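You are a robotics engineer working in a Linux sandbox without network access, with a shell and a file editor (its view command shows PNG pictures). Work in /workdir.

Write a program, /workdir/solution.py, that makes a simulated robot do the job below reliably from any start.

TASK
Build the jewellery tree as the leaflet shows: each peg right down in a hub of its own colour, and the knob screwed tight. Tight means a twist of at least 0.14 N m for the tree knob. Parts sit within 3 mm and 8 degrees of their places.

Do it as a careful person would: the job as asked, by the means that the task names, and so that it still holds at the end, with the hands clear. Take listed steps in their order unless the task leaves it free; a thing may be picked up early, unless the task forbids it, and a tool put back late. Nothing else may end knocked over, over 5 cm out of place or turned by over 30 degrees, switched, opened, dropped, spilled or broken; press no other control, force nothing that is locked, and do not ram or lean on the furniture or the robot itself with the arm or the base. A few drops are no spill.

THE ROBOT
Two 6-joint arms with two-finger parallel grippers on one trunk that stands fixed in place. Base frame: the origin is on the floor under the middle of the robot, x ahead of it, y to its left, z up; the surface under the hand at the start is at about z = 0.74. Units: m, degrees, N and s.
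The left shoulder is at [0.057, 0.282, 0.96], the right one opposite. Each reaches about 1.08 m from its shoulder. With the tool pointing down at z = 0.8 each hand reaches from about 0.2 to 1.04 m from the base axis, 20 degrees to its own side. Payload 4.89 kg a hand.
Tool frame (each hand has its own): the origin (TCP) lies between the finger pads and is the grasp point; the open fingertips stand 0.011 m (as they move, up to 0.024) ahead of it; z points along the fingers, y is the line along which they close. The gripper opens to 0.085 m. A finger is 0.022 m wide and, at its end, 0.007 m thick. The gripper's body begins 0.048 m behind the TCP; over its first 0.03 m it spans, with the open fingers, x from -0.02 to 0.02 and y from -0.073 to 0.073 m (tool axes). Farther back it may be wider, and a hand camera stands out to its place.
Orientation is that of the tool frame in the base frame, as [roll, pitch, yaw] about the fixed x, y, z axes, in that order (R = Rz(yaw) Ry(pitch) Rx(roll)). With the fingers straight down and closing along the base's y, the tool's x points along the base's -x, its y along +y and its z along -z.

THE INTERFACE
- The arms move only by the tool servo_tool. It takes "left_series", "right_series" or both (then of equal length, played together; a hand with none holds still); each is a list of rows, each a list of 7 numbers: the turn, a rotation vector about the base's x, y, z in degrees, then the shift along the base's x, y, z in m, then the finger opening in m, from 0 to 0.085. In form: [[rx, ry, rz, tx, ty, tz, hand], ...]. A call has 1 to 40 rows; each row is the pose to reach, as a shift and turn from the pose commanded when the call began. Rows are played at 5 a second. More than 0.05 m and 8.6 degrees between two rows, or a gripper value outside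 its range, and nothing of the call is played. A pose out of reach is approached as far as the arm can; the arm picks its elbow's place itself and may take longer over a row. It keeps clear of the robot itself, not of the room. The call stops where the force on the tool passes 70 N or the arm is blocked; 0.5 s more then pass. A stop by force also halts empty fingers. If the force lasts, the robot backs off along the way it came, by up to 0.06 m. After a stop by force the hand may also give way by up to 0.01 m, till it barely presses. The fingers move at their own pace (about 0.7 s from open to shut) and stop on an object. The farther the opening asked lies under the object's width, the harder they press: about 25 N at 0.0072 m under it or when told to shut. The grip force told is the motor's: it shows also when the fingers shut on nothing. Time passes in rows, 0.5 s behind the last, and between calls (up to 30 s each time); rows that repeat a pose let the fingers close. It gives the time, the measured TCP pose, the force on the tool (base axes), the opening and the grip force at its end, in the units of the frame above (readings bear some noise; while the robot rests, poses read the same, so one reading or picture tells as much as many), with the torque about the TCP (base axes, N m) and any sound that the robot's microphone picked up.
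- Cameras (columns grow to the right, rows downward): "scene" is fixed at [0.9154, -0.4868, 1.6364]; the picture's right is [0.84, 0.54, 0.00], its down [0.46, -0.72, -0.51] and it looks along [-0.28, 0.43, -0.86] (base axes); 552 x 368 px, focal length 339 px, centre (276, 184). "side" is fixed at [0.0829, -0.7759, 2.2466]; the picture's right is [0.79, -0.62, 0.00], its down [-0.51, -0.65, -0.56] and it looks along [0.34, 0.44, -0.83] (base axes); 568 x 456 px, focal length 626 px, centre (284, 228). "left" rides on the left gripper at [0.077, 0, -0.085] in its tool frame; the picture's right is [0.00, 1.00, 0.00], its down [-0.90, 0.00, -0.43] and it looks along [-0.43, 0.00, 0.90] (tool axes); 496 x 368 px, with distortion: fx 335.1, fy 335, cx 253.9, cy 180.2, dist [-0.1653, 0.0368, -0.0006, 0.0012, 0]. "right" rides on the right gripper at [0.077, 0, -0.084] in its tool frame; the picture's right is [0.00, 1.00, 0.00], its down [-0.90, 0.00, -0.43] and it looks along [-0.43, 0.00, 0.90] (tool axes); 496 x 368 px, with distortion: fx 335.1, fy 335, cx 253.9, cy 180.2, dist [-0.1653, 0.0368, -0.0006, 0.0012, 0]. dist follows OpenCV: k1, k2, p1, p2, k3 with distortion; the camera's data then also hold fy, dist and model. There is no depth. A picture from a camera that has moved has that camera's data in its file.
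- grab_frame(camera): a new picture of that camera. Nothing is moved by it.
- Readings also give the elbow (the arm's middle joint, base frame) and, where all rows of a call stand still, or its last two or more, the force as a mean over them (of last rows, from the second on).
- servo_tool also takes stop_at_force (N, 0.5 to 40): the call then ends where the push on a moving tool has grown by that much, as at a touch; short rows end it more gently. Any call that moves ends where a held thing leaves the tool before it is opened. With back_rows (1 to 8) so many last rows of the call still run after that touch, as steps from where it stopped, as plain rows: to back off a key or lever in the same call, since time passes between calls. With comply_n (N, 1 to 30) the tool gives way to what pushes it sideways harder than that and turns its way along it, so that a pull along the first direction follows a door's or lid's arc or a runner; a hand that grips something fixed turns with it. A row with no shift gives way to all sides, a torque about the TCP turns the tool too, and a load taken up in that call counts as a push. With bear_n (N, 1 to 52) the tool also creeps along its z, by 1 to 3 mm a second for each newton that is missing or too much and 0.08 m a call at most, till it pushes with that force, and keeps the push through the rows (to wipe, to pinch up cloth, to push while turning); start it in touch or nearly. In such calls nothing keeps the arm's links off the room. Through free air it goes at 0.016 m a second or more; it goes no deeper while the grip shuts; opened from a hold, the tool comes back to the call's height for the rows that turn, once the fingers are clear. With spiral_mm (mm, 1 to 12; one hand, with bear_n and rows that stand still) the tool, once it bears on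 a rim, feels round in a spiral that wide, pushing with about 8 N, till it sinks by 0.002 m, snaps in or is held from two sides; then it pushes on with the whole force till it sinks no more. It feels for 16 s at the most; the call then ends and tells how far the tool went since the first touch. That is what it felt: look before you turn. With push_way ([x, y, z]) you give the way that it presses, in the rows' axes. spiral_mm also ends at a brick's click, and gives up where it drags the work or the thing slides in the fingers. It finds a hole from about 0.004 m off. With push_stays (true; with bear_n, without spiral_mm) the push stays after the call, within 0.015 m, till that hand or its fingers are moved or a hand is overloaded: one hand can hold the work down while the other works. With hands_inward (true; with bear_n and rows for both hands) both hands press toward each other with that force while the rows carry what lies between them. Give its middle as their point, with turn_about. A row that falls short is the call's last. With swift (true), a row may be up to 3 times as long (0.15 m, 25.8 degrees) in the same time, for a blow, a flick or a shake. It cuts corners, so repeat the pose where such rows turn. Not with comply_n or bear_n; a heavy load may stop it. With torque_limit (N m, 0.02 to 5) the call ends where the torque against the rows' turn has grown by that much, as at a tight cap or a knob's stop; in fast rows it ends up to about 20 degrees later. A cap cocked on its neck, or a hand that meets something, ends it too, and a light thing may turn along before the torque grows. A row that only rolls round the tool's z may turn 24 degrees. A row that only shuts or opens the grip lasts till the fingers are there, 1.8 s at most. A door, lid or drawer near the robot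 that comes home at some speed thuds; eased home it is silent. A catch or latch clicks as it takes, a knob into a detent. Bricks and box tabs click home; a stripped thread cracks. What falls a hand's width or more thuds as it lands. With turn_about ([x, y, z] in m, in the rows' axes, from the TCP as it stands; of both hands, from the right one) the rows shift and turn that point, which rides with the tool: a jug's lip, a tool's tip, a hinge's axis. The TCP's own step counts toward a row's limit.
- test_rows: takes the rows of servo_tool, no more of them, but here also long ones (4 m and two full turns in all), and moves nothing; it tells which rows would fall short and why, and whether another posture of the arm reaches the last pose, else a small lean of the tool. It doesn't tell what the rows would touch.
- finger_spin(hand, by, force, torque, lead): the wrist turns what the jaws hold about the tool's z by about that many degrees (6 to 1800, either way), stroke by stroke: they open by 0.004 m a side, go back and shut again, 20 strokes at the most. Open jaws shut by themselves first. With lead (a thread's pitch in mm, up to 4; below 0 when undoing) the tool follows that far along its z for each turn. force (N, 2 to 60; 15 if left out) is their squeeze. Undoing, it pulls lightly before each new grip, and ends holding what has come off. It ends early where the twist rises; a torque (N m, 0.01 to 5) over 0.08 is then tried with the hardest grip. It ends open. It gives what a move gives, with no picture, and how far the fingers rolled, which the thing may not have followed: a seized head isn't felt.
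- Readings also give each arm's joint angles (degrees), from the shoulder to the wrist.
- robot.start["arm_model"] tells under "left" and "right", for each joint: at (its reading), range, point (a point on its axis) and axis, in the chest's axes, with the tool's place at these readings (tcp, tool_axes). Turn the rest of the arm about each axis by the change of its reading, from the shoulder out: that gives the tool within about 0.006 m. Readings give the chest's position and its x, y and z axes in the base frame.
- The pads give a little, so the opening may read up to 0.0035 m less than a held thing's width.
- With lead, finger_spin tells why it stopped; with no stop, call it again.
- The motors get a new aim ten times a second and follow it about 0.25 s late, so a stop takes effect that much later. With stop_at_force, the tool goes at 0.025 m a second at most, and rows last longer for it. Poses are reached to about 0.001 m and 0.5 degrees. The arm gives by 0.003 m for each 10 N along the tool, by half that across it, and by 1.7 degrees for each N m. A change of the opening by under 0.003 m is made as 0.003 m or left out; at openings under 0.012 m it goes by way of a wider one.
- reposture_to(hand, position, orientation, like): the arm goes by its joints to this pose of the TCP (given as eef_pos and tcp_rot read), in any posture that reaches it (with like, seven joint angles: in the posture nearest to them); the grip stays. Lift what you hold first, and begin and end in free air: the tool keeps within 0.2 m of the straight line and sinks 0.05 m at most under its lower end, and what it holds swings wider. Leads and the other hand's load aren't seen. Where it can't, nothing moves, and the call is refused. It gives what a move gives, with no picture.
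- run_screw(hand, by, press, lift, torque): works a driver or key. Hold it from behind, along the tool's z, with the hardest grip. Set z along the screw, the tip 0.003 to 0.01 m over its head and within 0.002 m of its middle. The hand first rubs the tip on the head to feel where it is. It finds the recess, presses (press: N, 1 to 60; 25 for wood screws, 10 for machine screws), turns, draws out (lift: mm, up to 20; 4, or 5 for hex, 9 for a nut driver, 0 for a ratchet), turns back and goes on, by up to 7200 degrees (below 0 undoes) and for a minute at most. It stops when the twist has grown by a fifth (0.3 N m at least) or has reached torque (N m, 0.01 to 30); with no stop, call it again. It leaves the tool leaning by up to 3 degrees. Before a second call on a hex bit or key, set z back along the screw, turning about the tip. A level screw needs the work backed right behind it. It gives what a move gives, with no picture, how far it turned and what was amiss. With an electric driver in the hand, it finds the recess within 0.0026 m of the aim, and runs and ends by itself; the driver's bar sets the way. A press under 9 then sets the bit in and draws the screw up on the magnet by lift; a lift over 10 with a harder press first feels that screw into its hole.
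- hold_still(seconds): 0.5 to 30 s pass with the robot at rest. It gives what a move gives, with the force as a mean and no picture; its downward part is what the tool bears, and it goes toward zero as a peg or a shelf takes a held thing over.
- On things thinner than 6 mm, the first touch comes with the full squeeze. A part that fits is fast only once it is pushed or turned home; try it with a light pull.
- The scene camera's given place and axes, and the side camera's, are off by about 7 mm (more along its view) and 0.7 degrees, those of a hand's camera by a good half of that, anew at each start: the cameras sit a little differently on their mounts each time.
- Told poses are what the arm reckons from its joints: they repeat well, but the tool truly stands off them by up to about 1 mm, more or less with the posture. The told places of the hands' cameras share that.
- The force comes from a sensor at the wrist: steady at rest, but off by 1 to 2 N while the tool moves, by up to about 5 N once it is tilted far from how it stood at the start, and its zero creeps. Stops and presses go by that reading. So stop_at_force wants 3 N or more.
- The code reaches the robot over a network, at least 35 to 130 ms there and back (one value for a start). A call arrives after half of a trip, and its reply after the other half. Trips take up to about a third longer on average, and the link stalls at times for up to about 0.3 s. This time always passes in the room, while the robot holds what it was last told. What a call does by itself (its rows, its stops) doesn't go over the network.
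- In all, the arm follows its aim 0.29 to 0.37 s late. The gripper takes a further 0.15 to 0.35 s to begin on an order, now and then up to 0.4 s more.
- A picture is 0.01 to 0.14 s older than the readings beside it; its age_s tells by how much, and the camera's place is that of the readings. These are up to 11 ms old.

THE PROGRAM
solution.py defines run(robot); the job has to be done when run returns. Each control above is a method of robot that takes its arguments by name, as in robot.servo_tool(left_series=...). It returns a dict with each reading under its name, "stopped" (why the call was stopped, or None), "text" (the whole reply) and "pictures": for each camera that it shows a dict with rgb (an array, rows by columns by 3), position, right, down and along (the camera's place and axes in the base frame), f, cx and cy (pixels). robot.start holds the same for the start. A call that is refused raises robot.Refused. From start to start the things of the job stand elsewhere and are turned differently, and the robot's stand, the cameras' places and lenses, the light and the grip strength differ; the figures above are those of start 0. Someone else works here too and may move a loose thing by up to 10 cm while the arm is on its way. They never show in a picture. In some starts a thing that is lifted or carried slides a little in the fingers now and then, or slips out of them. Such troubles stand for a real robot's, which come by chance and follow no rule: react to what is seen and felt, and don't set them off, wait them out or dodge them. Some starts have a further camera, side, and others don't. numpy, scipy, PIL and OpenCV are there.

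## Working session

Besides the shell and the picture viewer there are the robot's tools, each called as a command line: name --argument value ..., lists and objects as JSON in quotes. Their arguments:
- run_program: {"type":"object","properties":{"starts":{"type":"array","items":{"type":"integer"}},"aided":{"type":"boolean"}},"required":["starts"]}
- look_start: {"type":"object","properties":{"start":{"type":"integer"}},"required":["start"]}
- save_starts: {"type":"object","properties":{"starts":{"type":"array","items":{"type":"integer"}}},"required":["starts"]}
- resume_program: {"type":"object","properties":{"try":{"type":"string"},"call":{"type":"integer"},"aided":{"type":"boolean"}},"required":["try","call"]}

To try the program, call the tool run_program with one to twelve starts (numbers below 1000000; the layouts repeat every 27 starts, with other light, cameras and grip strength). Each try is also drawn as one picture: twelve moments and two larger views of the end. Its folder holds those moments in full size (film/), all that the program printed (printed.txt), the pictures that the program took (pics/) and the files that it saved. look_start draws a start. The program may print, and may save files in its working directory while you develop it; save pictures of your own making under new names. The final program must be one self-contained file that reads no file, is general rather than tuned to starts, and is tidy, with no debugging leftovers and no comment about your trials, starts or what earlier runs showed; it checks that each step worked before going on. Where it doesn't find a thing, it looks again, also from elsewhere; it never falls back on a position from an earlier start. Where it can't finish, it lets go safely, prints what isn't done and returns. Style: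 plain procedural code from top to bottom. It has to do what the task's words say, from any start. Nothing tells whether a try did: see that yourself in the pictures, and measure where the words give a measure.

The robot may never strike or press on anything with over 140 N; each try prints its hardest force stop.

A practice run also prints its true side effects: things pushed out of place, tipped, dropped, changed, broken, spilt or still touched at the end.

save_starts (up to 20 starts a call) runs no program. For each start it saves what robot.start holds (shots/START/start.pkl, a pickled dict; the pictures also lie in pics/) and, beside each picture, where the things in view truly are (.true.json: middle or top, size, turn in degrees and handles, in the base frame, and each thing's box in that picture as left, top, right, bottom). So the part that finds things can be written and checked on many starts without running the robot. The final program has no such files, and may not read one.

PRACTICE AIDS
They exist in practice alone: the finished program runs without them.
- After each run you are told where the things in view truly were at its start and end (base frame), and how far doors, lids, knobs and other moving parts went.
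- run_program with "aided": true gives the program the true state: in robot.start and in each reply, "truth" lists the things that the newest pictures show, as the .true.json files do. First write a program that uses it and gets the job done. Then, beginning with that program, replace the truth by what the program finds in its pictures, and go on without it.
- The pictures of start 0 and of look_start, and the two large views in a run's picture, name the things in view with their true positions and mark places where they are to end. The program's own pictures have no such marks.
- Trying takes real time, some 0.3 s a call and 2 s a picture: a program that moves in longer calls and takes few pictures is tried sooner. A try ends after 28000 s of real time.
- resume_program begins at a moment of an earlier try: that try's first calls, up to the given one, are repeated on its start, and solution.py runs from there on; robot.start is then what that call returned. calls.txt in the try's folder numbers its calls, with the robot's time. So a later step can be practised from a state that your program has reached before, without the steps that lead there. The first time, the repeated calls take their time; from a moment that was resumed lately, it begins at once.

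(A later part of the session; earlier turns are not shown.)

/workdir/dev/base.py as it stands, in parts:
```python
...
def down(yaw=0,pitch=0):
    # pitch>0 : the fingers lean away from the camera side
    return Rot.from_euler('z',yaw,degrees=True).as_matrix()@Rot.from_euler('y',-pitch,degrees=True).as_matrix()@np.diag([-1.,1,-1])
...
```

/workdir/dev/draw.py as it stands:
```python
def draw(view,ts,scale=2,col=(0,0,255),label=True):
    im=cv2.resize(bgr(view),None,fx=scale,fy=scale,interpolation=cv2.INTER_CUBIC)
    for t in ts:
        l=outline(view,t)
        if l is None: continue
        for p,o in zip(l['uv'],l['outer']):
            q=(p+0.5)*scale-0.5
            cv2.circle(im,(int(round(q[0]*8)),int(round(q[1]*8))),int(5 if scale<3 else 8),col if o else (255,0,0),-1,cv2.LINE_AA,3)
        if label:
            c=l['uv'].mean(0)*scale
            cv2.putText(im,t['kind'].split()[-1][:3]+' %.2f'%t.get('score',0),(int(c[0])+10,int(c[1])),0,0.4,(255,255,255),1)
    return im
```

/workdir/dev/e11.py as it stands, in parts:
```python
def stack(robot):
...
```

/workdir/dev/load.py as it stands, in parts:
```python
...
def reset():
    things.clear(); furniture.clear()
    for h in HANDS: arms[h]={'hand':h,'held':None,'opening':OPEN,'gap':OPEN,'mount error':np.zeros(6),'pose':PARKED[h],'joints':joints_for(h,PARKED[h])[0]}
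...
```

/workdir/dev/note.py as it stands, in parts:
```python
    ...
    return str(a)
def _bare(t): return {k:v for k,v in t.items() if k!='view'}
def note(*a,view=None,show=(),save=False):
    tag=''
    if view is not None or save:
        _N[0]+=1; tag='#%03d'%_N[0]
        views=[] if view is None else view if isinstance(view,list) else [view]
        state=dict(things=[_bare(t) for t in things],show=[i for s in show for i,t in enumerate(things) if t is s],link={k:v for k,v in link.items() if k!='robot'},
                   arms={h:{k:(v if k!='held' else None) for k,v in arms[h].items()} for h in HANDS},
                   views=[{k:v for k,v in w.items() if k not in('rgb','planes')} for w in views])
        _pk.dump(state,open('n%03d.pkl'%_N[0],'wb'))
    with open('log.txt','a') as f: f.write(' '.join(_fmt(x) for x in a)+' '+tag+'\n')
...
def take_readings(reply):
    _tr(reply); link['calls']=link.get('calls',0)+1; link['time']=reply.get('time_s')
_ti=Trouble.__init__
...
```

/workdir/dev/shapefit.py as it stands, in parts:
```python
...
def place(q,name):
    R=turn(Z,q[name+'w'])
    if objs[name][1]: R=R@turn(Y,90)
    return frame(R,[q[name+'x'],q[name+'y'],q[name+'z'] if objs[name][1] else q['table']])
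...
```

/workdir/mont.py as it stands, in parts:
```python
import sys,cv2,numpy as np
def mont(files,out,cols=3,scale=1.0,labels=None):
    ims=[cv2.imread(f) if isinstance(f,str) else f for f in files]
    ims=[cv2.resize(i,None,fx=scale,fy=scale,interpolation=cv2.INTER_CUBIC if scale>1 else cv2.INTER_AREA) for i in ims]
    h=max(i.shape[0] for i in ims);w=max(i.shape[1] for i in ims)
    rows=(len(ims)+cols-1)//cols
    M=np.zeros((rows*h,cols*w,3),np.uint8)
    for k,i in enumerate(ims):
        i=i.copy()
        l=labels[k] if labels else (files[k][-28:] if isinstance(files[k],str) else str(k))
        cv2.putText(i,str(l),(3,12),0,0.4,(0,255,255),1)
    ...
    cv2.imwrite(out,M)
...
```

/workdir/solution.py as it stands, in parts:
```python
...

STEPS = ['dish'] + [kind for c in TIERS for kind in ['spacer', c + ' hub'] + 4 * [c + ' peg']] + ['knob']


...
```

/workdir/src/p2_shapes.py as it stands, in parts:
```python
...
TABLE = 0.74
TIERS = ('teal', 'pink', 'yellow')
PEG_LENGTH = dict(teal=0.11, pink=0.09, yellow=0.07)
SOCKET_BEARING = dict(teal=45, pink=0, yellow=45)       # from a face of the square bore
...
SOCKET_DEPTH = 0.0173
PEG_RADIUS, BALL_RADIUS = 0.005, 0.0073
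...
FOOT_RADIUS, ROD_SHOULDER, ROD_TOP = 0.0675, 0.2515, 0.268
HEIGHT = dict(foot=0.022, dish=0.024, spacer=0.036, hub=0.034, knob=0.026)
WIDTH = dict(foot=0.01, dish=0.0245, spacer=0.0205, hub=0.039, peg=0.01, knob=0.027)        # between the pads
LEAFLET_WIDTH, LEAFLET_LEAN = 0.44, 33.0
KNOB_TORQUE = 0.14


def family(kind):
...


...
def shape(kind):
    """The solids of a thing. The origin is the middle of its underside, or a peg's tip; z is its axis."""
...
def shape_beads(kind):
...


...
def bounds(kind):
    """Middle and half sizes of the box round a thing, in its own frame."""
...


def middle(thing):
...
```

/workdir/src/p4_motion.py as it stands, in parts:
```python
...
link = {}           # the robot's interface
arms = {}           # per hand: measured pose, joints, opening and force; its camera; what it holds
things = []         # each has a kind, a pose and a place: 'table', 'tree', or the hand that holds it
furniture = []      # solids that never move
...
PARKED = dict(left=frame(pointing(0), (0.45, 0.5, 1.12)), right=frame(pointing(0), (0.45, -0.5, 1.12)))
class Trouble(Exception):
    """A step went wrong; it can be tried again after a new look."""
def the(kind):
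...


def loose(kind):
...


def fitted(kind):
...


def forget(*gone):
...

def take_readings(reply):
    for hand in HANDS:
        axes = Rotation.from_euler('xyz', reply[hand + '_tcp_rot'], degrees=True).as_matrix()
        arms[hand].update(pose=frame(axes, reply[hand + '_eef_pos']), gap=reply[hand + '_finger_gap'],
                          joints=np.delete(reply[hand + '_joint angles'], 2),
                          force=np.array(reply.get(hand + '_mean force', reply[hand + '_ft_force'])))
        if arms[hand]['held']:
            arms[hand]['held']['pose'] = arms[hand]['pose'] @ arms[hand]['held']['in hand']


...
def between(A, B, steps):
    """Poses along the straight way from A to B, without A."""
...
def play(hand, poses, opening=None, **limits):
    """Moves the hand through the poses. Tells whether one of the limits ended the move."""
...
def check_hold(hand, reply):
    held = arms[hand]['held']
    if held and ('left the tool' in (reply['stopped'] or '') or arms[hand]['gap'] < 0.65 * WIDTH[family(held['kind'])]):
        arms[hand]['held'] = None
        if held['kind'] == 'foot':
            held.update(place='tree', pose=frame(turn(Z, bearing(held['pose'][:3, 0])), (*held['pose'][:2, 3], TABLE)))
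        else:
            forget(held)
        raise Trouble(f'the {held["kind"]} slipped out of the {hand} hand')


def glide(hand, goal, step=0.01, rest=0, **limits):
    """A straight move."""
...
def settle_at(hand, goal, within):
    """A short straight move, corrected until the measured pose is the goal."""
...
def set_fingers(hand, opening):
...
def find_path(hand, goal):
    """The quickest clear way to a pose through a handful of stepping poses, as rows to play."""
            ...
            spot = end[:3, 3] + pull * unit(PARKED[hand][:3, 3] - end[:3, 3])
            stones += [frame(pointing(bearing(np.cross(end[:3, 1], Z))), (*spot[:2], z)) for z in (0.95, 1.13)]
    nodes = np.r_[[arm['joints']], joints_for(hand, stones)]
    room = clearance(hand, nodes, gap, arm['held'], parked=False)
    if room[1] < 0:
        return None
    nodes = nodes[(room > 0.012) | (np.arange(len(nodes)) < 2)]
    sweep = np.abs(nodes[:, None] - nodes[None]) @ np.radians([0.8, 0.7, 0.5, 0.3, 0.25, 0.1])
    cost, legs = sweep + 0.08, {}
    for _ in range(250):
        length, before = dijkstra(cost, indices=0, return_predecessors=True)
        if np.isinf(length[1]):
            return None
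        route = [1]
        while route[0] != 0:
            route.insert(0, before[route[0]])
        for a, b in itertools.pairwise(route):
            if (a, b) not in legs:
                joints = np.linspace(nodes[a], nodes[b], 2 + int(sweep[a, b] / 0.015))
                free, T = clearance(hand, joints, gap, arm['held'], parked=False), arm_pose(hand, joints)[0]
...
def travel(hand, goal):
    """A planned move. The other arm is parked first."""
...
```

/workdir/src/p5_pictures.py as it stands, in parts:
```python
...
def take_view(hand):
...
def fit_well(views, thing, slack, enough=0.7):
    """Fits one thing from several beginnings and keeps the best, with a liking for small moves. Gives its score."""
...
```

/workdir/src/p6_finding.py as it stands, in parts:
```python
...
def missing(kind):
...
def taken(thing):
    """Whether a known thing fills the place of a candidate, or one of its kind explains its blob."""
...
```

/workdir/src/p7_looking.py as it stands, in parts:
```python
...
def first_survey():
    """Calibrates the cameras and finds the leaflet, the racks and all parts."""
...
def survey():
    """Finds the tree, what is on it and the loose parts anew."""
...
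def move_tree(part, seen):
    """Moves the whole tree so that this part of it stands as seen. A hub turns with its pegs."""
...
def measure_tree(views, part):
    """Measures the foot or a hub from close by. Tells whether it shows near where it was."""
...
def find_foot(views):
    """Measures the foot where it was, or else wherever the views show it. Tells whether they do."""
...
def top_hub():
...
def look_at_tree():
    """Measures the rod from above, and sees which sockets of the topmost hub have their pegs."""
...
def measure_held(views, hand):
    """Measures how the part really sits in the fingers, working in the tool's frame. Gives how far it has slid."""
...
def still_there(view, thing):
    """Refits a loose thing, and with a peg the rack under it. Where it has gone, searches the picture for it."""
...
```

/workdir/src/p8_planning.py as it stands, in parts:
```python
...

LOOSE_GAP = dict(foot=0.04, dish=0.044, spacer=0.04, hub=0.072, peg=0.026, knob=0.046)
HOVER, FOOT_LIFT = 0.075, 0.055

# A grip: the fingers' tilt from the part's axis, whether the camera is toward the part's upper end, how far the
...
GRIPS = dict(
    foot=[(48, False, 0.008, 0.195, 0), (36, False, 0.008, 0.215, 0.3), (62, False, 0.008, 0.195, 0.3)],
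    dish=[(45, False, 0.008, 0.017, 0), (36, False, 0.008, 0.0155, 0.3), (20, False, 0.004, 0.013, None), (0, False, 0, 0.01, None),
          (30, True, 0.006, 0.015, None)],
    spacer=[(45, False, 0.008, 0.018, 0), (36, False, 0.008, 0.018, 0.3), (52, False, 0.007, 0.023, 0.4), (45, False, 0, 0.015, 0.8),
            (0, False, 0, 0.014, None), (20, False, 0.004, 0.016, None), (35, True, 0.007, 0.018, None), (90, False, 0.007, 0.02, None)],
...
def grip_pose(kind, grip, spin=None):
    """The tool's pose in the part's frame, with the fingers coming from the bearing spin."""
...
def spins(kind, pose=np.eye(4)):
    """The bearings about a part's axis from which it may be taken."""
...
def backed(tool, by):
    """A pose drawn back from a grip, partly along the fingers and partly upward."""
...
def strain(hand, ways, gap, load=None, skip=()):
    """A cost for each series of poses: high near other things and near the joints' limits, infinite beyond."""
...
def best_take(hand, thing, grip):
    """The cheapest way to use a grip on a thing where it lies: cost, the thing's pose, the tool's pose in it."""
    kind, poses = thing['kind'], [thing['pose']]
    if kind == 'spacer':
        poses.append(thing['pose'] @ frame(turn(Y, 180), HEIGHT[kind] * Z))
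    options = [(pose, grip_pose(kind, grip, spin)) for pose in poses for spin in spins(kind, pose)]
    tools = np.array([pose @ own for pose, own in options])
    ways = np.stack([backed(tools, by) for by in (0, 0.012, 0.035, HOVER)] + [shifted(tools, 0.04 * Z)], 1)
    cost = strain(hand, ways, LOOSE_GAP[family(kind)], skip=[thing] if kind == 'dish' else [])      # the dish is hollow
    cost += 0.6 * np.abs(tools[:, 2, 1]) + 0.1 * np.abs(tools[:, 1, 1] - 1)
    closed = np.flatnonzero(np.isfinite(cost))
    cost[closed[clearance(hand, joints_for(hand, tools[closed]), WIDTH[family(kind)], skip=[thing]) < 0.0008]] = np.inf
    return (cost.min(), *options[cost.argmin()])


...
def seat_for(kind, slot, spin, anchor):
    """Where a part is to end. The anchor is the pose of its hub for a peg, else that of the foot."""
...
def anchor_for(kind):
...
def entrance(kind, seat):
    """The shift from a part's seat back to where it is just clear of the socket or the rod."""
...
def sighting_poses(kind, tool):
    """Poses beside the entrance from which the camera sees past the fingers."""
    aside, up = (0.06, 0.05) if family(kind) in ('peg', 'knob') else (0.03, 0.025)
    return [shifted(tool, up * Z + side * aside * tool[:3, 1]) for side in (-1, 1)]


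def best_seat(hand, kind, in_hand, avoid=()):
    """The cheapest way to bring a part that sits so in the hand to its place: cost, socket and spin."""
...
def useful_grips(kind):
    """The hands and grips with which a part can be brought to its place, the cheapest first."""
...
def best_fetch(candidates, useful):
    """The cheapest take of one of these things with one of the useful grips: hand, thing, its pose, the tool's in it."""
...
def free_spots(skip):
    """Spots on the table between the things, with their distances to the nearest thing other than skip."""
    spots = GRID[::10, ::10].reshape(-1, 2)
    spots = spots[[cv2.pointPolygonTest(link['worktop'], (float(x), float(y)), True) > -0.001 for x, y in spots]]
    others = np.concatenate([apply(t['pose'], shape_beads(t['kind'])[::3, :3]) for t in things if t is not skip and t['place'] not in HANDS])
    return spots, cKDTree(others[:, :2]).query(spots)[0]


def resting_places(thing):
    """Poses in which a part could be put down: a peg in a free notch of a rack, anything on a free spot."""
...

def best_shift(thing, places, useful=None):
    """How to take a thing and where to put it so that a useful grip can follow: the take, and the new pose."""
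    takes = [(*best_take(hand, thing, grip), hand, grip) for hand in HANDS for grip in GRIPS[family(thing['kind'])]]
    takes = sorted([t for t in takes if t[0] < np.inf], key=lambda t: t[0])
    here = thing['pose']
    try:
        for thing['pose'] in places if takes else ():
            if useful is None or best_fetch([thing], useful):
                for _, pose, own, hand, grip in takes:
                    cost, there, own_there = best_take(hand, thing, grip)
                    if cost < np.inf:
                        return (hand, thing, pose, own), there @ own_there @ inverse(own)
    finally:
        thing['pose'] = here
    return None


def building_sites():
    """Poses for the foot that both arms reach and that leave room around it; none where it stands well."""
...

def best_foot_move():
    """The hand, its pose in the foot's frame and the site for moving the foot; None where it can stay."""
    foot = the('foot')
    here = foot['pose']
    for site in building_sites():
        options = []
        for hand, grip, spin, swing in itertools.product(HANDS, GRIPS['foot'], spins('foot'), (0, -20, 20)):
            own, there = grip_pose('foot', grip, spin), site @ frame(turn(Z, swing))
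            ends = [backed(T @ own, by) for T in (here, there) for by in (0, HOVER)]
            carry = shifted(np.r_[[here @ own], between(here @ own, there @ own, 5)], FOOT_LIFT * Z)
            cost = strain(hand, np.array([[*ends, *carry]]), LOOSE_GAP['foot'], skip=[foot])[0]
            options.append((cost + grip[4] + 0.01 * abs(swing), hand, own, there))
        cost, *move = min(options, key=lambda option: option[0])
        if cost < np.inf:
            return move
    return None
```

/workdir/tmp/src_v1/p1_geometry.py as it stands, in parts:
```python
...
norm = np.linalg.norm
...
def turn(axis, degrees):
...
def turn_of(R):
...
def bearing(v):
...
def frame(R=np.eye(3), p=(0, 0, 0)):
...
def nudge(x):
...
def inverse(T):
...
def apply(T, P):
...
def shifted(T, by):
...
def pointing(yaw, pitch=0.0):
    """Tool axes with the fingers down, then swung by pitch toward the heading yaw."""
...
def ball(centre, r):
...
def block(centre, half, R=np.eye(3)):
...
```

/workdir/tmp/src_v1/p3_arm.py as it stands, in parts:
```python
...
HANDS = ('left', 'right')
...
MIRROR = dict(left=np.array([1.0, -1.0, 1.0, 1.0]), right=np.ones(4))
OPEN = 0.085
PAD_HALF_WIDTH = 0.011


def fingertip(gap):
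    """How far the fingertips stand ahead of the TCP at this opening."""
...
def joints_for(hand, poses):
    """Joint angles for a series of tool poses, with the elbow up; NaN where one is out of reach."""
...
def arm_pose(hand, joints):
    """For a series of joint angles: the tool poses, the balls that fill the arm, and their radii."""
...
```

```bash
cd /workdir && python - <<'EOF'
import re
p='src/p4_motion.py'; s=open(p).read()
s=s.replace('''        else:
            forget(held)
        raise Trouble(f'the {held["kind"]} slipped out of the {hand} hand')
''','''        else:
            forget(held)
        set_fingers(hand, LOOSE_GAP[family(held['kind'])])
        raise Trouble(f'the {held["kind"]} slipped out of the {hand} hand')
''')
s=s.replace('''    cost, legs = sweep + 0.08, {}
''','''    cost, legs = sweep + 0.08, {}
    if arm['held']:
        cost += 10 * (-inside_worktop(arm_pose(hand, nodes)[0][:, :2, 3])).clip(0)
''')
s=s.replace('''def take_readings(reply):''','''def next_part():
    """The first part in the leaflet's order that is not on the tree."""
    return next((kind for k, kind in enumerate(STEPS) if len(fitted(kind)) <= STEPS[:k].count(kind)), None)


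def inside_worktop(spots):
    """How far each spot lies inside the stretch of table over which the kit was laid out."""
    return np.array([cv2.pointPolygonTest(link['worktop'], (float(x), float(y)), True) for x, y in spots])


def take_readings(reply):''')
open(p,'w').write(s)

p='src/p2_shapes.py'; s=open(p).read()
s=s.replace('''PEG_LENGTH = dict(''','''STEPS = ['dish'] + [kind for c in TIERS for kind in ['spacer', c + ' hub'] + 4 * [c + ' peg']] + ['knob']
PEG_LENGTH = dict(''')
s=s.replace('''KNOB_TORQUE = 0.14
''','''THREAD_PITCH = 0.0015
''')
open(p,'w').write(s)

p='src/p3_arm.py'; s=open(p).read()
s=s.replace('''OPEN = 0.085
''','''OPEN = 0.085
LOOSE_GAP = dict(foot=0.04, dish=0.044, spacer=0.04, hub=0.072, peg=0.026, knob=0.046)
''')
open(p,'w').write(s)

p='src/p8_planning.py'; s=open(p).read()
s=s.replace('''LOOSE_GAP = dict(foot=0.04, dish=0.044, spacer=0.04, hub=0.072, peg=0.026, knob=0.046)
HOVER, FOOT_LIFT = 0.075, 0.055
''','''HOVER = 0.075
FOOT_LIFTS = (0.014, 0.055)
''')
s=s.replace('''    cost += 0.6 * np.abs(tools[:, 2, 1]) + 0.1 * np.abs(tools[:, 1, 1] - 1)
''','''    cost += 0.6 * np.abs(tools[:, 2, 1]) + 0.1 * np.abs(tools[:, 1, 1] - 1)
    for failed in thing.get('failed grips', ()):
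        cost += norm((tools - failed)[:, :3, :3], axis=(1, 2)) < 0.3
''')
s=s.replace('''    aside, up = (0.06, 0.05) if family(kind) in ('peg', 'knob') else (0.03, 0.025)
    return [shifted(tool, up * Z + side * aside * tool[:3, 1]) for side in (-1, 1)]
''','''    ways = dict(peg=((-0.06, 0.04), (0.06, 0.062)), knob=((-0.06, 0.05), (0.06, 0.05)))
    return [shifted(tool, up * Z + aside * tool[:3, 1]) for aside, up in ways.get(family(kind), ((-0.03, 0.025), (0.03, 0.025)))]
''')
s=s.replace('''    spots = spots[[cv2.pointPolygonTest(link['worktop'], (float(x), float(y)), True) > -0.001 for x, y in spots]]
''','''    spots = spots[inside_worktop(spots) > -0.001]
''')
s=s[:s.index('def best_foot_move')]+'''def best_foot_move():
    """The hand, its pose in the foot's frame, the site and the lift for moving the foot; None where it can stay."""
    foot = the('foot')
    here = foot['pose']
    for site in building_sites():
        options = []
        for hand, grip, spin, swing, lift in itertools.product(HANDS, GRIPS['foot'], spins('foot'), (0, -20, 20), FOOT_LIFTS):
            own, there = grip_pose('foot', grip, spin), site @ frame(turn(Z, swing))
            ends = np.array([[backed(T @ own, by) for T in (here, there) for by in (0, HOVER)]])
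            carry = shifted(np.r_[[here @ own], between(here @ own, there @ own, 11)], lift * Z)
            cost = strain(hand, ends, LOOSE_GAP['foot'], skip=[foot])[0]
            if cost < np.inf:
                cost += strain(hand, carry[None], WIDTH['foot'], {'kind': 'foot', 'in hand': inverse(own)}, [foot])[0]
            options.append((cost + grip[4] + 0.01 * abs(swing) + 8 * lift, hand, own, there, lift))
        cost, *move = min(options, key=lambda option: option[0])
        if cost < np.inf:
            return move
    return None


def hemmed_in(thing):
    """Whether the pegs of the finished tree would keep the hands from a loose part."""
    height = HEIGHT['foot'] + HEIGHT['dish'] - HEIGHT['hub']
    for colour in TIERS:
        height += HEIGHT['hub'] + HEIGHT['spacer']
        centre, half = bounds(colour + ' peg')
        for slot in range(4):
            pose = seat_for(colour + ' peg', slot, 0, shifted(the('foot')['pose'], height * Z))
            furniture.append(block(apply(pose, centre), half + 0.005, pose[:3, :3]))
    free = best_fetch([thing], [(0, hand, grip) for hand in HANDS for grip in GRIPS[family(thing['kind'])] if grip[4] is not None])
    furniture.clear()
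    return not free


def best_prod(peg):
    """The hand and the pose in which its shut fingertips touch the ball of a peg, steeper than the peg's axis."""
    inward, options = -peg['pose'][:3, 2], []
    centre = apply(peg['pose'], shape(peg['kind'])[1]['a'])
    for hand, pitch, swing, flip in itertools.product(HANDS, (38, 28, 18), (0, -20, 20), (0, 180)):
        R = pointing(bearing(inward) + swing, pitch) @ turn(Z, flip)
        touch = frame(R, centre - (BALL_RADIUS + fingertip(0)) * R[:, 2])
        way = np.array([[shifted(touch, by * inward) for by in (-0.03, 0, peg['proud'] + 0.004)]])
        options.append((strain(hand, way, 0.0, skip=[peg])[0] + 0.02 * (38 - pitch + abs(swing)), hand, touch))
    cost, hand, touch = min(options, key=lambda option: option[0])
    if cost == np.inf:
        raise Trouble(f'a {peg["kind"]} stands proud where no hand reaches it')
    return hand, touch
'''
open(p,'w').write(s)
EOF
cat > src/p9a_actions.py <<'EOF'


# ---------------------------------------------------------------- handling parts

SIDE_STIFFNESS = 5000.0                                 # N/m, of the arm
THREAD_STOPS = (0.01, 0.015, 0.02, 0.03, 0.08, 0.16)    # under the rod's top
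PROUD = 0.0018                                          # a peg that stands out farther is not right down
TIGHT = (0.2, 0.17)                                     # N m: the twist asked for, and the least that will do


def rest_force(hand):
    play(hand, [arms[hand]['pose']] * 3)
    return arms[hand]['force']


def let_go(hand, place, pose):
    """Opens the fingers on a part that now rests so, and draws the hand back."""
    part, arms[hand]['held'] = arms[hand]['held'], None
    part.update(place=place, pose=pose)
    set_fingers(hand, LOOSE_GAP[family(part['kind'])])
    glide(hand, backed(arms[hand]['pose'], HOVER), 0.012)


def grasp(hand, thing, own):
    """Closes in on a thing from just behind it and grips it. Tells whether it is held."""
    arm, sort, tool = arms[hand], family(thing['kind']), thing['pose'] @ own
    glide(hand, backed(tool, 0.03), 0.015)
    blocked = glide(hand, tool, 0.005, stop_at_force=4 if sort == 'foot' else 6)
    if not blocked:
        settle_at(hand, tool, 0.0008)
        off = inverse(arm['pose']) @ tool
        set_fingers(hand, 0.0)
    note('grip', thing['kind'], hand, blocked, arm['gap'], arm['force'], link['squeeze'][hand], own[:3, 3] * 1000, own[:3, 2], save=True)
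    if blocked or abs(arm['gap'] - WIDTH[sort]) > 0.004:
        print(f'No good grip on the {thing["kind"]}; looking again.')
        thing.setdefault('failed grips', []).append(tool)
        set_fingers(hand, LOOSE_GAP[sort])
        glide(hand, backed(tool, HOVER))
        return False
    slip = nudge(np.r_[off[:3, 3] * (1, 0, 1), turn_of(off[:3, :3]) * Y])
    thing.update({'place': hand, 'taken at': tool, 'in hand': slip @ inverse(own)})
    arm['held'] = thing
    return True


def pick(hand, thing, pose, own):
    """Takes a thing off the table, unless a last look shows that it has been moved. Tells whether it is held."""
    thing['pose'] = pose
    arms[hand]['opening'] = LOOSE_GAP[family(thing['kind'])]
    travel(hand, backed(pose @ own, HOVER))
    unseen = missing(thing['kind'])
    if still_there(take_view(hand), thing) and grasp(hand, thing, own):
        glide(hand, shifted(thing['taken at'], 0.04 * Z), 0.008)
        return True
    if missing(thing['kind']) > unseen:
        print(f'The {thing["kind"]} is not where it was; looking for it.')
        survey()
    return False


def put_down(hand, tool):
    """Lowers the held part from above this pose of the tool until it rests, and lets go."""
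    arm, part = arms[hand], arms[hand]['held']
    foot = part['kind'] == 'foot'
    if not glide(hand, shifted(tool, 0.008 * Z), 0.004, rest=1, stop_at_force=8 if foot else 5):
        glide(hand, shifted(tool, (-0.005 if foot else -0.002) * Z), 0.001, stop_at_force=8 if foot else 4)
    note('put', part['kind'], (arm['pose'] - tool)[:3, 3] * 1000, arm['force'])
    pose = tool @ part['in hand']
    let_go(hand, 'tree' if foot else 'table', frame(turn(Z, bearing(pose[:3, 0])), (*pose[:2, 3], TABLE)) if foot else pose)


def put_back(hand):
    """Returns the held part to where it was taken. Without a way there, sets it down where it is."""
    part = arms[hand]['held']
    tool, b = part['taken at'], shape_beads(part['kind'])
    rows = None if part['kind'] == 'foot' else find_path(hand, shifted(tool, 0.04 * Z))
    if rows:
        play(hand, rows)
    else:
        tool = shifted(arms[hand]['pose'], (TABLE - (apply(part['pose'], b[:, :3])[:, 2] - b[:, 3]).min()) * Z)
    put_down(hand, tool)


def shift(take, place):
    hand, thing = take[:2]
    if pick(*take):
        tool = place @ inverse(thing['in hand'])
        travel(hand, shifted(tool, 0.04 * Z))
        put_down(hand, tool)


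def fetch(kind):
    """Takes a part so that it can be brought to its place, shifting it first if need be. Gives the hand."""
    for _ in range(8):
        useful = useful_grips(kind)
        take = best_fetch(loose(kind), useful)
        if take and pick(*take):
            return take[0]
        if not take:
            move = next(filter(None, (best_shift(t, resting_places(t), useful) for t in loose(kind))), None)
            if not move:
                break
            shift(*move)
    raise Trouble(f'no {kind} can be taken' if loose(kind) else f'no {kind} is in sight')


def move_foot(hand, own, site, lift):
    """Carries the foot upright by its rod, unless a last look shows that it has been moved."""
    foot = the('foot')
    before = foot['pose']
    arms[hand]['opening'] = LOOSE_GAP['foot']
    travel(hand, backed(before @ own, HOVER))
    if measure_tree([take_view(hand)], foot) and norm((foot['pose'] - before)[:3, 3]) < 0.008:
        move_tree(foot, before)
        if grasp(hand, foot, own):
            glide(hand, shifted(before @ own, lift * Z), 0.005, rest=1)
            glide(hand, shifted(site @ own, lift * Z), 0.008, rest=2, stop_at_force=10)
            put_down(hand, shifted(arms[hand]['pose'], -lift * Z))


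def line_up(hand, avoid):
    """Measures the held part and its seat from two sides and brings it to the entrance. Gives socket, spin and seat."""
    part = arms[hand]['held']
    kind, anchor = part['kind'], anchor_for(part['kind'])

    def entry():
        seat = seat_for(kind, slot, spin, anchor['pose'])
        return shifted(seat @ inverse(part['in hand']), entrance(kind, seat)), seat

    for _ in range(3):
        cost, slot, spin = best_seat(hand, kind, part['in hand'], avoid)
        if cost == np.inf:
            raise Trouble(f'the {kind} cannot reach its place as it is held')
        views = []
        for pose in sorted(sighting_poses(kind, entry()[0]), key=lambda T: norm((T - arms[hand]['pose'])[:3, 3])):
            travel(hand, pose)
            views.append(take_view(hand))
        slid = measure_held(views, hand)
        if not measure_tree(views, the('yellow hub') if kind == 'knob' else anchor):
            find_foot(views)
            raise Trouble('the tree is not where it was')
        if slid < 0.008:
            break
    tool, seat = entry()
    travel(hand, shifted(tool, 0.012 * seat[:3, 2]))
    settle_at(hand, tool, 0.0004)
    note('entry', kind, hand, slot, spin, cost, slid * 1000)
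    return slot, spin, seat


def thread(hand, seat):
    """Lowers the held part down the rod, giving way to its push from the side. Tells whether it came to rest on the stack."""
    arm, part = arms[hand], arms[hand]['held']
    zero = rest_force(hand)
    tool, drop = seat @ inverse(part['in hand']), TABLE + ROD_TOP - seat[2, 3]
    for depth in [d for d in THREAD_STOPS if d < drop - 0.009] + [drop - 0.006]:
        stuck = glide(hand, shifted(tool, (drop - depth) * Z), 0.005, rest=2, stop_at_force=10)
        note('thread', depth, stuck, (arm['pose'] - tool)[:3, 3] * 1000, arm['force'] - zero)
        if stuck:
            return False
        tool[:2, 3] = arm['pose'][:2, 3] + (arm['force'] - zero)[:2] / SIDE_STIFFNESS
    landed = glide(hand, shifted(tool, -0.007 * Z), 0.001, stop_at_force=5)
    note('landed', landed, (arm['pose'] - tool)[:3, 3] * 1000, arm['force'] - zero)
    if landed:
        let_go(hand, 'tree', seat)
    return landed


def relieve(hand, zero):
    """Gives way until the tool bears next to nothing."""
    for _ in range(6):
        push = arms[hand]['force'] - zero
        if norm(push) < 1.5:
            return
        play(hand, [shifted(arms[hand]['pose'], push / 3500)] * 3)


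def shove(hand, by, way, origin, zero):
    """A short step along a way. Gives how far past the origin the tool then is, and how hard it pushes."""
    play(hand, [shifted(arms[hand]['pose'], by * way)] * 3)
    note('', (arms[hand]['pose'] - origin)[:3, 3] @ way * 1000, (zero - arms[hand]['force']) @ way, norm(np.cross(zero - arms[hand]['force'], way)), same=True)
    return (arms[hand]['pose'] - origin)[:3, 3] @ way, (zero - arms[hand]['force']) @ way


def press(hand, seat):
    """Pushes the held peg down its socket until it is felt to bottom. Tells whether it went in."""
    zero, inward = rest_force(hand), -seat[:3, 2]
    mouth = shifted(seat @ inverse(arms[hand]['held']['in hand']), -SOCKET_DEPTH * inward)
    step = functools.partial(shove, hand, way=inward, origin=mouth, zero=zero)
    depth, push = step(0.004)
    while depth < 0.0045 and push < 7.5:
        depth, push = step(0.0015)
    if depth < 0.003:                                   # it bears on the rim
        return False
    while depth < 0.012 and push < 22:
        depth, push = step(min(0.004, 0.014 - depth))
    friction = push
    if friction < 1.5:                                  # it has passed the socket by
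        return False
    while push < 24 and depth < SOCKET_DEPTH + 0.005 and (depth < SOCKET_DEPTH - 0.001 or push < friction + 5):
        depth, push = step(0.002)
    bottomed = depth > SOCKET_DEPTH - 0.003 and push > friction + 3
    relieve(hand, zero)
    if not bottomed:
        if step(-0.002)[1] > -1.5:                      # it doesn't resist a light pull
            return False
        step(0.003)
        relieve(hand, zero)
    note('pressed', bottomed, friction, depth * 1000, push)
    let_go(hand, 'tree', seat)
    return True


def push_home(peg):
    """Pushes a peg that stands proud down its socket, with the shut fingertips on its ball."""
    hand, touch = best_prod(peg)
    inward = -peg['pose'][:3, 2]
    arms[hand]['opening'] = 0.0
    travel(hand, shifted(touch, -0.03 * inward))
    glide(hand, shifted(touch, -0.004 * inward), 0.004, rest=1, stop_at_force=4)
    zero, depth, push = rest_force(hand), -0.004, 0.0
    while depth < peg['proud'] + 0.004 and push < 18:
        depth, push = shove(hand, 0.002, inward, touch, zero)
    note('pushed home', peg['kind'], peg['slot'], peg['proud'] * 1000, depth * 1000, push)
    glide(hand, shifted(touch, -0.03 * inward), 0.003)


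def spin_knob(hand, degrees, **torque):
    """Turns the knob stroke by stroke. Gives how far the fingers rolled, and why they stopped."""
    reply = link['robot'].finger_spin(hand=hand, by=degrees, force=15, lead=math.copysign(1000 * THREAD_PITCH, degrees), **torque)
    take_readings(reply)
    note('spin', arms[hand]['pose'][:3, 3] * 1000, arms[hand]['force'], arms[hand]['gap'], {k: v for k, v in reply.items() if not k.startswith(('left', 'right', 'chest', 'truth', 'text', 'pictures'))})
    return abs(reply.get('fingers rolled', 0)), reply['stopped'] or ''


def screw(hand, seat):
    """Sets the held knob on the stud and turns it tight. Tells whether it is."""
    arm, knob = arms[hand], arms[hand]['held']
    tool = seat @ inverse(knob['in hand'])
    touched = glide(hand, shifted(tool, 0.004 * Z), 0.001, stop_at_force=4)
    note('knob touch', touched, (arm['pose'] - tool)[:3, 3] * 1000, arm['force'], arm['joints'])
    if not touched:
        return False
    needed, rolled, why = 360 * (arm['pose'] - tool)[2, 3] / THREAD_PITCH, 0, ''
    while 'rose to the torque' not in why and rolled < needed + 2500:
        more, why = spin_knob(hand, 1800, torque=TIGHT[rolled > needed + 500])
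        rolled += max(more, 400 * ('rose to the torque' not in why))
    if 'rose to the torque' in why and rolled > 0.5 * needed:
        let_go(hand, 'tree', seat)
        return True
    for _ in range(5):
        spin_knob(hand, -1800)
        if abs(arm['gap'] - WIDTH['knob']) < 0.004:
            break
    set_fingers(hand, 0.0)
    return False


def mount(hand):
    """Brings the held part to its place. Where it catches, backs out and measures again."""
    part, tried = arms[hand]['held'], []
    bring_home = dict(peg=press, knob=screw).get(family(part['kind']), thread)
    for _ in range(3):
        part['slot'], spin, seat = line_up(hand, tried)
        clear = shifted(arms[hand]['pose'], 0.012 * seat[:3, 2])
        try:
            if bring_home(hand, seat):
                return
        finally:
            if part['place'] != 'tree':
                glide(hand, clear, 0.005)
        print(f'The {part["kind"]} caught; lining it up again.')
        note('CAUGHT', part['kind'], save=True)
        tried.append((part['slot'], spin))
    raise Trouble(f'the {part["kind"]} does not go into its place')
EOF
cat > src/p9b_main.py <<'EOF'


# ---------------------------------------------------------------- the job

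def site_foot():
    """Measures the foot, and moves it where both arms can work all round it."""
    look_at_tree()
    for _ in range(3):
        move = best_foot_move()
        if not move:
            return
        move_foot(*move)
        look_at_tree()


def clear_site():
    """Shifts the parts that the pegs would put out of reach."""
    rod = the('foot')['pose'][:2, 3]
    for thing in [t for t in things if t['place'] == 'table' and family(t['kind']) in ('spacer', 'hub', 'knob')]:
        if any(thing is t for t in things) and norm(middle(thing)[:2] - rod) < 0.2 and hemmed_in(thing):
            move = best_shift(thing, resting_places(thing), hemmed_in)
            if move:
                shift(*move)


def add(kind, count):
    """Puts parts of a kind on the tree until it has so many."""
    while len(fitted(kind)) < count:
        note('step', kind, link['time'], save=True)
        mount(fetch(kind))


def check_tier(colour):
    """Sees that the hub has its four pegs, each right down."""
    add(colour + ' peg', 4)
    for _ in range(3):
        look_at_tree()
        pegs = fitted(colour + ' peg')
        if len(pegs) < 4:
            raise Trouble(f'the {colour} hub has only {len(pegs)} pegs')
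        if all(peg['proud'] < PROUD for peg in pegs):
            return
        for peg in pegs:
            if peg['proud'] >= PROUD:
                print(f'A {colour} peg stands {1000 * peg["proud"]:.0f} mm proud; pushing it home.')
                push_home(peg)
    raise Trouble(f'a {colour} peg is not right down')


def check_knob():
    """Sees from two sides that the knob sits down on the topmost hub."""
    add('knob', 1)
    hand, knob = link['busy'], the('knob')
    views = []
    for pose in sighting_poses('knob', knob['pose'] @ inverse(knob['in hand'])):
        travel(hand, shifted(pose, 0.016 * Z))
        views.append(take_view(hand))
    measure_tree(views, top_hub())
    score = fit_well(views, knob, np.diag([0.001, 0.001, 0.003, 0.5, 0.5, 0.1]))
    gap = (knob['pose'] - top_hub()['pose'])[2, 3] - HEIGHT['hub']
    note('knob', gap * 1000, score, view=views, show=[knob, top_hub()])


def empty_hands():
    for hand in HANDS:
        if arms[hand]['held']:
            put_back(hand)


def persist(step, *args):
    """Does a step. After each mishap, empties the hands, finds everything anew and tries again."""
    for attempt in range(5):
        try:
            if attempt:
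                empty_hands()
                survey()
            return step(*args)
        except (Trouble, link['robot'].Refused) as trouble:
            print(f'Mishap: {trouble}.')
    raise Trouble('too many mishaps in one step')


def build():
    first_survey()
    note('things', save=True)
    persist(site_foot)
    persist(add, 'dish', 1)
    for tier, colour in enumerate(TIERS):
        persist(add, 'spacer', tier + 1)
        persist(add, colour + ' hub', 1)
        if tier == 0:
            persist(clear_site)
        for count in range(4):
            persist(add, colour + ' peg', count + 1)
        persist(check_tier, colour)
    persist(check_knob)


def park(hand):
    try:
        if arms[hand]['held']:
            put_back(hand)
        arms[hand]['opening'] = OPEN
        travel(hand, PARKED[hand])
    except (Trouble, link['robot'].Refused) as trouble:
        print(f'The {hand} arm is not parked: {trouble}.')


def run(robot):
    link.update(robot=robot, busy='left')
    for hand in HANDS:
        arms[hand] = {'hand': hand, 'held': None, 'opening': OPEN, 'mount error': np.zeros(6)}
    take_readings(robot.start)
    try:
        for hand in HANDS:
            glide(hand, shifted(arms[hand]['pose'], (1.11 - arms[hand]['pose'][2, 3]) * Z), 0.03)
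        build()
        print('The tree is built.')
    except (Trouble, robot.Refused) as trouble:
        left = [kind for k, kind in enumerate(STEPS) if len(fitted(kind)) <= STEPS[:k].count(kind)]
        print(f'Stopped: {trouble}. Not done: {", ".join(left) or "the last check"}.')
    park(link['busy'])
    note('end', link['time'], link['calls'], save=True)
EOF
python - <<'EOF'
p='/workdir/dev/note.py'; s=open(p).read()
s=s.replace("def note(*a,view=None,show=(),save=False):\n    tag=''","def note(*a,view=None,show=(),save=False,same=False):\n    tag=''\n    if same:\n        open('log.txt','a').write('%.1f:%.1f/%.0f '%a[1:]); return")
s=s.replace("link['time']=reply.get('time_s')","link['time']=reply.get('time_s'); link['squeeze']={h:reply[h+'_grasp_force'] for h in HANDS}")
s=s.replace("def _bare(t): return {k:v for k,v in t.items() if k!='view'}","def _bare(t): return {k:v for k,v in t.items() if k!='view'}")
open(p,'w').write(s)
EOF
sed -n 1,60p tmp/t8.py
```

```text
src=open('dev/dry.py').read(); exec(src[:src.index('for s in ([int')])
def load(s):
    reset(); link['busy']='left'
    things[:]=pickle.load(open(f'tmp/things/{s}.pkl','rb'))[0]
    the('foot')['place']='tree'
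    spread = np.concatenate([apply(t['pose'], shape_beads(t['kind'])[:, :3]) for t in things if t['kind'] != 'leaflet'])
    link['worktop'] = cv2.convexHull(np.float32(spread[:, :2]))
COL=dict(teal=(160,160,0),pink=(180,105,255),yellow=(0,215,255),dish=(0,140,190),spacer=(0,100,140),knob=(120,170,220),foot=(200,200,200),leaflet=(230,230,230))
def plot(extra=(),S=700):
    im=np.full((int(0.85*S),int(1.4*S),3),60,np.uint8)
    px=lambda p:(int((0.7-p[1])*S),int((1.2-p[0])*S))
    B=[]
    for t in things:
        b=shape_beads(t['kind']); P=apply(t['pose'],b[:,:3]); c=(70,100,130) if 'rack' in t['kind'] else COL[t['kind'].split()[0]]
        if t['kind']=='leaflet': b=b[b[:,3]==0]; P=apply(t['pose'],b[:,:3]); cv2.polylines(im,[cv2.convexHull(np.int32([px(p) for p in P]))],True,c); continue
        B+=[(p[2],p,r,c) for p,r in zip(P,b[:,3])]
    for T,gap in extra:
        b=hand_beads(gap); B+=[(p[2],p,r,(20,20,20)) for p,r in zip(apply(T,b[:,:3]),b[:,3])]
    for _,p,r,c in sorted(B,key=lambda q:q[0]): cv2.circle(im,px(p),max(1,int(r*S)),c,-1)
    cv2.polylines(im,[np.int32([px(p) for p in link['worktop'][:,0]])],True,(0,255,0))
    for x in (0.4,0.6,0.8,1.0): cv2.putText(im,str(x),px((x,0.69)),0,0.4,(255,255,255))
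    return im
```

```bash
cd /workdir && python - <<'EOF'
p='src/p8_planning.py'; s=open(p).read()
s=s.replace('''def best_shift(thing, places, useful=None):
    """How to take a thing and where to put it so that a useful grip can follow: the take, and the new pose."""''','''def best_shift(thing, handy):
    """How to take a thing and where to put it so that it lies handy: the take, and the new pose."""''')
s=s.replace('''        for thing['pose'] in places if takes else ():
            if useful is None or best_fetch([thing], useful):''','''        for thing['pose'] in resting_places(thing) if takes else ():
            if handy(thing):''')
s=s.replace('''def hemmed_in(thing):
    """Whether the pegs of the finished tree would keep the hands from a loose part."""''','''def stays_handy(thing):
    """Whether a hand could still take a loose part when all pegs are in."""''')
s=s.replace('''    return not free
''','''    return bool(free)
''')
open(p,'w').write(s)
p='src/p9a_actions.py'; s=open(p).read()
s=s.replace("(best_shift(t, resting_places(t), useful) for t in loose(kind))","(best_shift(t, lambda t: best_fetch([t], useful)) for t in loose(kind))")
open(p,'w').write(s)
p='src/p9b_main.py'; s=open(p).read()
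s=s.replace("and hemmed_in(thing):","and not stays_handy(thing):").replace("best_shift(thing, resting_places(thing), hemmed_in)","best_shift(thing, stays_handy)")
open(p,'w').write(s)
EOF
cat > dev/dry.py <<'EOF'
exec(open('dev/load.py').read())
np.set_printoptions(precision=3,suppress=True,linewidth=200)
def note(*a,**k): pass
stat={}; out=[]
def play(hand,poses,opening=None,**limits):
    arm=arms[hand]; poses=list(poses)
    if opening is not None: arm['opening']=opening; arm['gap']=opening if opening else stat['w']
    q=joints_for(hand,poses)
    if np.isnan(q).any():
        import traceback; out.append('UNREACHABLE(%s)'%','.join(f.name for f in traceback.extract_stack()[-4:-1])); q=np.r_[[arm['joints']],q[~np.isnan(q[:,0])]]
    arm['pose'],arm['joints'],arm['force']=poses[-1],q[-1],np.zeros(3); stat['rows']=stat.get('rows',0)+len(poses)
    if arm['held']: arm['held']['pose']=arm['pose']@arm['held']['in hand']
    return False
def take_view(h): return None
def still_there(v,t): return True
def measure_held(*a): return 0
def measure_tree(*a): return True
def find_foot(*a): return True
def measure_square(*a): pass
def measure_socket(views,hub,slot):
    c=hub['kind'].split()[0]; return dict(kind=c+' peg',place='tree',slot=slot,proud=0,pose=seat_for(c+' peg',slot,0,hub['pose']))
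def first_survey(): pass
def fit_well(*a): return 1
def persist(step,*a): return step(*a)
def thread(hand,seat):
    k=arms[hand]['held']['kind']; glide(hand,seat@inverse(arms[hand]['held']['in hand'])); let_go(hand,'tree',seat)
    out.append((k[0]+'%d'%stat['g'] if 'peg' in k else k.split()[-1][:2])+hand[0].upper()+('%.1f'%stat['c'] if stat['c']>0.6 else '')); return True
press=screw=thread
_sh=shift
def shift(take,p): out.append('S'+take[1]['kind'].split()[-1][0]); _sh(take,p)
_gr=grasp
def grasp(h,t,own): stat['g']=round(math.degrees(math.acos(-own[2,2]))); stat['w']=WIDTH[family(t['kind'])]; return _gr(h,t,own)
_mf=move_foot
def move_foot(*a): out.append('F%.0f'%(1000*a[-1])); _mf(*a)
_bs=best_seat
def best_seat(*a,**k):
    r=_bs(*a,**k); stat['c']=r[0]; return r
def load(s):
    reset(); link.update(busy='left',time=0,squeeze=dict(left=0,right=0)); stat.clear(); out.clear()
    things[:]=pickle.load(open(f'tmp/things/{s}.pkl','rb'))[0]
    the('foot')['place']='tree'
    spread = np.concatenate([apply(t['pose'], shape_beads(t['kind'])[:, :3]) for t in things if t['kind'] != 'leaflet'])
    link['worktop'] = cv2.convexHull(np.float32(spread[:, :2]))
for s in ([int(a) for a in sys.argv[1:]] or range(27)):
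    load(s); t0=time.time(); p0=the('foot')['pose'][:2,3]
    try: build(); park(link['busy'])
    except Trouble as e: out.append('TROUBLE '+str(e))
    print(s,p0,the('foot')['pose'][:2,3],'%.0fs'%(time.time()-t0),stat['rows'],' '.join(out),flush=True)
EOF
python - <<'EOF'
p='/workdir/tmp/t8.py'; s=open(p).read()
s=s[:s.index('def load(s)')]+s[s.index('COL=dict'):]
open(p,'w').write(s)
EOF
(OMP_NUM_THREADS=1 timeout 570 python dev/dry.py $(seq 0 2 26) > tmp/dry_a.txt 2>&1 &  OMP_NUM_THREADS=1 timeout 570 python dev/dry.py $(seq 1 2 26) > tmp/dry_b.txt 2>&1; wait); cat tmp/dry_a.txt tmp/dry_b.txt
```

```text
0 [0.711 0.017] [0.711 0.017] 36s 2398 diL spL huR Sk t48L t48L t48L t57L spR huR p66L p66L p66L p66L spR huR y48R y48R y48R y90L knL
2 [ 0.597 -0.074] [ 0.597 -0.074] 28s 2056 diR spR huR t48L t48L t48L t48L spR huR p57L p66L p66L p66L spL huR y48R y48R y48R y48R knL
4 [ 0.751 -0.139] [0.58 0.  ] 42s 2551 F55 diL spR huR Sk t48L t48L t48L t48L spL huR p66L p66L p66L Sp p48L spR huR y48R y48R y48R Sp y48R knR
6 [ 0.719 -0.024] [ 0.719 -0.024] 24s 2223 diL spL huL t48L t48L t48L t57L1.0 spR huR p57L p66L p57L p66L0.7 spL huR y48R y48R y48R y57R knL
8 [0.834 0.052] [0.64 0.02] 28s 2492 F14 diL spL huR t48L t48L t48L t48L spR huR p90L0.9 p76L0.6 p76L0.7 Sp p48L spR huR y48R y48R y48R y57R knL
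10 [ 0.611 -0.034] [ 0.611 -0.034] 35s 2234 diR spR huR t48L t48L t48L t48L spR huR p66L p66L p66L p66L spR huR y48R y48R y48R y48R knL
12 [0.85  0.067] [0.6  0.18] 31s 2389 F55 diR spR huR t48L t48L t48L t48L spR huR p66L p66L p66L p66L spR huR y48R y48R y48R y90L Sk knR
14 [ 0.835 -0.042] [ 0.78 -0.04] 32s 2735 F14 diR spR huR t48R t48L t48L t57R spL huR p76L0.6 p76L0.6 p76L0.7 Sp p66R spR huR y48R y48R y48R Sp y66R Sk knR
16 [ 0.637 -0.04 ] [ 0.637 -0.04 ] 48s 2514 diL spR huR t48R t48L t48L t48L spR huR p90L0.9 p90L1.0 p76L0.7 Sp p57R spL huR y48R y48R y48R y48R Sk knL
18 [ 0.706 -0.03 ] [ 0.706 -0.03 ] 31s 2323 diR spL huL t48L t48L t48L t57L spR huR p48L p57L p66L p66L spR huR y48R y48R y48R y90L knL
20 [ 0.759 -0.129] [ 0.58 -0.1 ] 34s 2321 F14 diL spL huR t48R t48L t48L t48L spR huR p66L p57L p66L p66L spR huR y48R y48R y48R y48R knL
22 [ 0.694 -0.014] [ 0.694 -0.014] 36s 2406 diL spR huR t48L t48L t48L t48L1.0 spR huL p48L p57L p57L p57L spL huR y48R y48R y48R y90L knL
24 [ 0.95  -0.032] [0.76 0.  ] 28s 2473 F14 diL spR huR t48L t48L t48L t57L0.9 spL huR p66L p66L p66L p66L0.6 spR huR y48R y48R y48R y90L knL0.6
26 [ 0.811 -0.043] [ 0.62 -0.14] 32s 2451 F14 diL spL huR t48L t48L t48L t57L spL huR p57L p57L p66L p66L spR huR y48R y48R y48R y90R Sk knL
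1 [0.781 0.088] [0.68 0.06] 29s 2388 F14 diR spL huR t48L t48L t48L t41L spL huR p66L p66L p76L0.6 p76L0.8 spR huR y48R y48R y48R y66R knL
3 [0.796 0.08 ] [0.7  0.06] 40s 2748 F14 diR spL huR t48L t48L t48L t57L spL huR p76L0.6 p76L0.6 Sp p57L Sp p57L spR huR y48R y48R y48R y66R Sk knR
5 [0.844 0.055] [0.844 0.055] 24s 2289 diL spL huL Sk t57L t57L t57L t57L1.1 spR huR p76L0.6 p76L0.6 Sp p48L Sp p66L1.2 spR huR y48R y48R y57R y90L TROUBLE no knob can be taken
7 [0.787 0.166] [0.66 0.16] 31s 2381 F14 diR spR huR t48L t57L t48L t48L spR huR p90L0.9 p90L1.0 Sp p57L Sp p57L spR huR y48R y48R y48R y66R1.2 TROUBLE no knob can be taken
9 [0.79  0.097] [0.79  0.097] 26s 2578 diL spL huR Sk t48L t48L t48L0.6 t48L0.7 spL huR p57L p57L p57L p66L0.7 spR huR y66L y66L y48R y48R knL
11 [0.745 0.083] [0.72 0.02] 35s 2503 F14 diR spR huR t48L t48L t48L t57L spL huR p66L p66L p66L p66L spL huR y48R y48R y66R y90R knL
13 [ 0.854 -0.093] [ 0.66 -0.16] 30s 2225 F14 diL spR huL t48L t48L t48L t57L1.4 spR huR p76L0.6 p76L0.6 p76L0.7 p76L1.0 spR huR y48R y48R y48R y48R TROUBLE no knob can be taken
15 [0.542 0.052] [0.542 0.052] 33s 2157 diR spR huR t48L t48L t48L t48L spL huR p57L p57L p57L p57L spL huR y48L y48L y48R y48R knL
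17 [0.685 0.049] [0.685 0.049] 29s 2517 diR spL huR t48L t48L t41L t41L spL huR p76L0.6 p76L0.6 p76L0.6 p76L0.7 spL huR y57R y57R y57R y57R0.6 Sk knL
19 [ 0.58  -0.154] [ 0.58  -0.154] 31s 2287 diR spR huL t48L t48L t48L t48L spL huR p76L0.6 p66L p76L0.6 p76L1.7 spR huR y48R y48R y48R y48R knL
21 [0.689 0.03 ] [0.689 0.03 ] 32s 2358 diR spR huL Sk t48L t48L t48L t48L spR huR p57L p57L p57L p57L spR huR y48R y48R y48R y48R1.4 knL
23 [ 0.711 -0.09 ] [ 0.711 -0.09 ] 11s 597 diL spL huR t48L t48L t48L TROUBLE no teal peg can be taken
25 [0.677 0.047] [0.677 0.047] 34s 2147 diR spR huR t48L t48L t48L t48L spL huR p57L p57L p57L p66L spL huR y48R y48R y48R y66R knL
```

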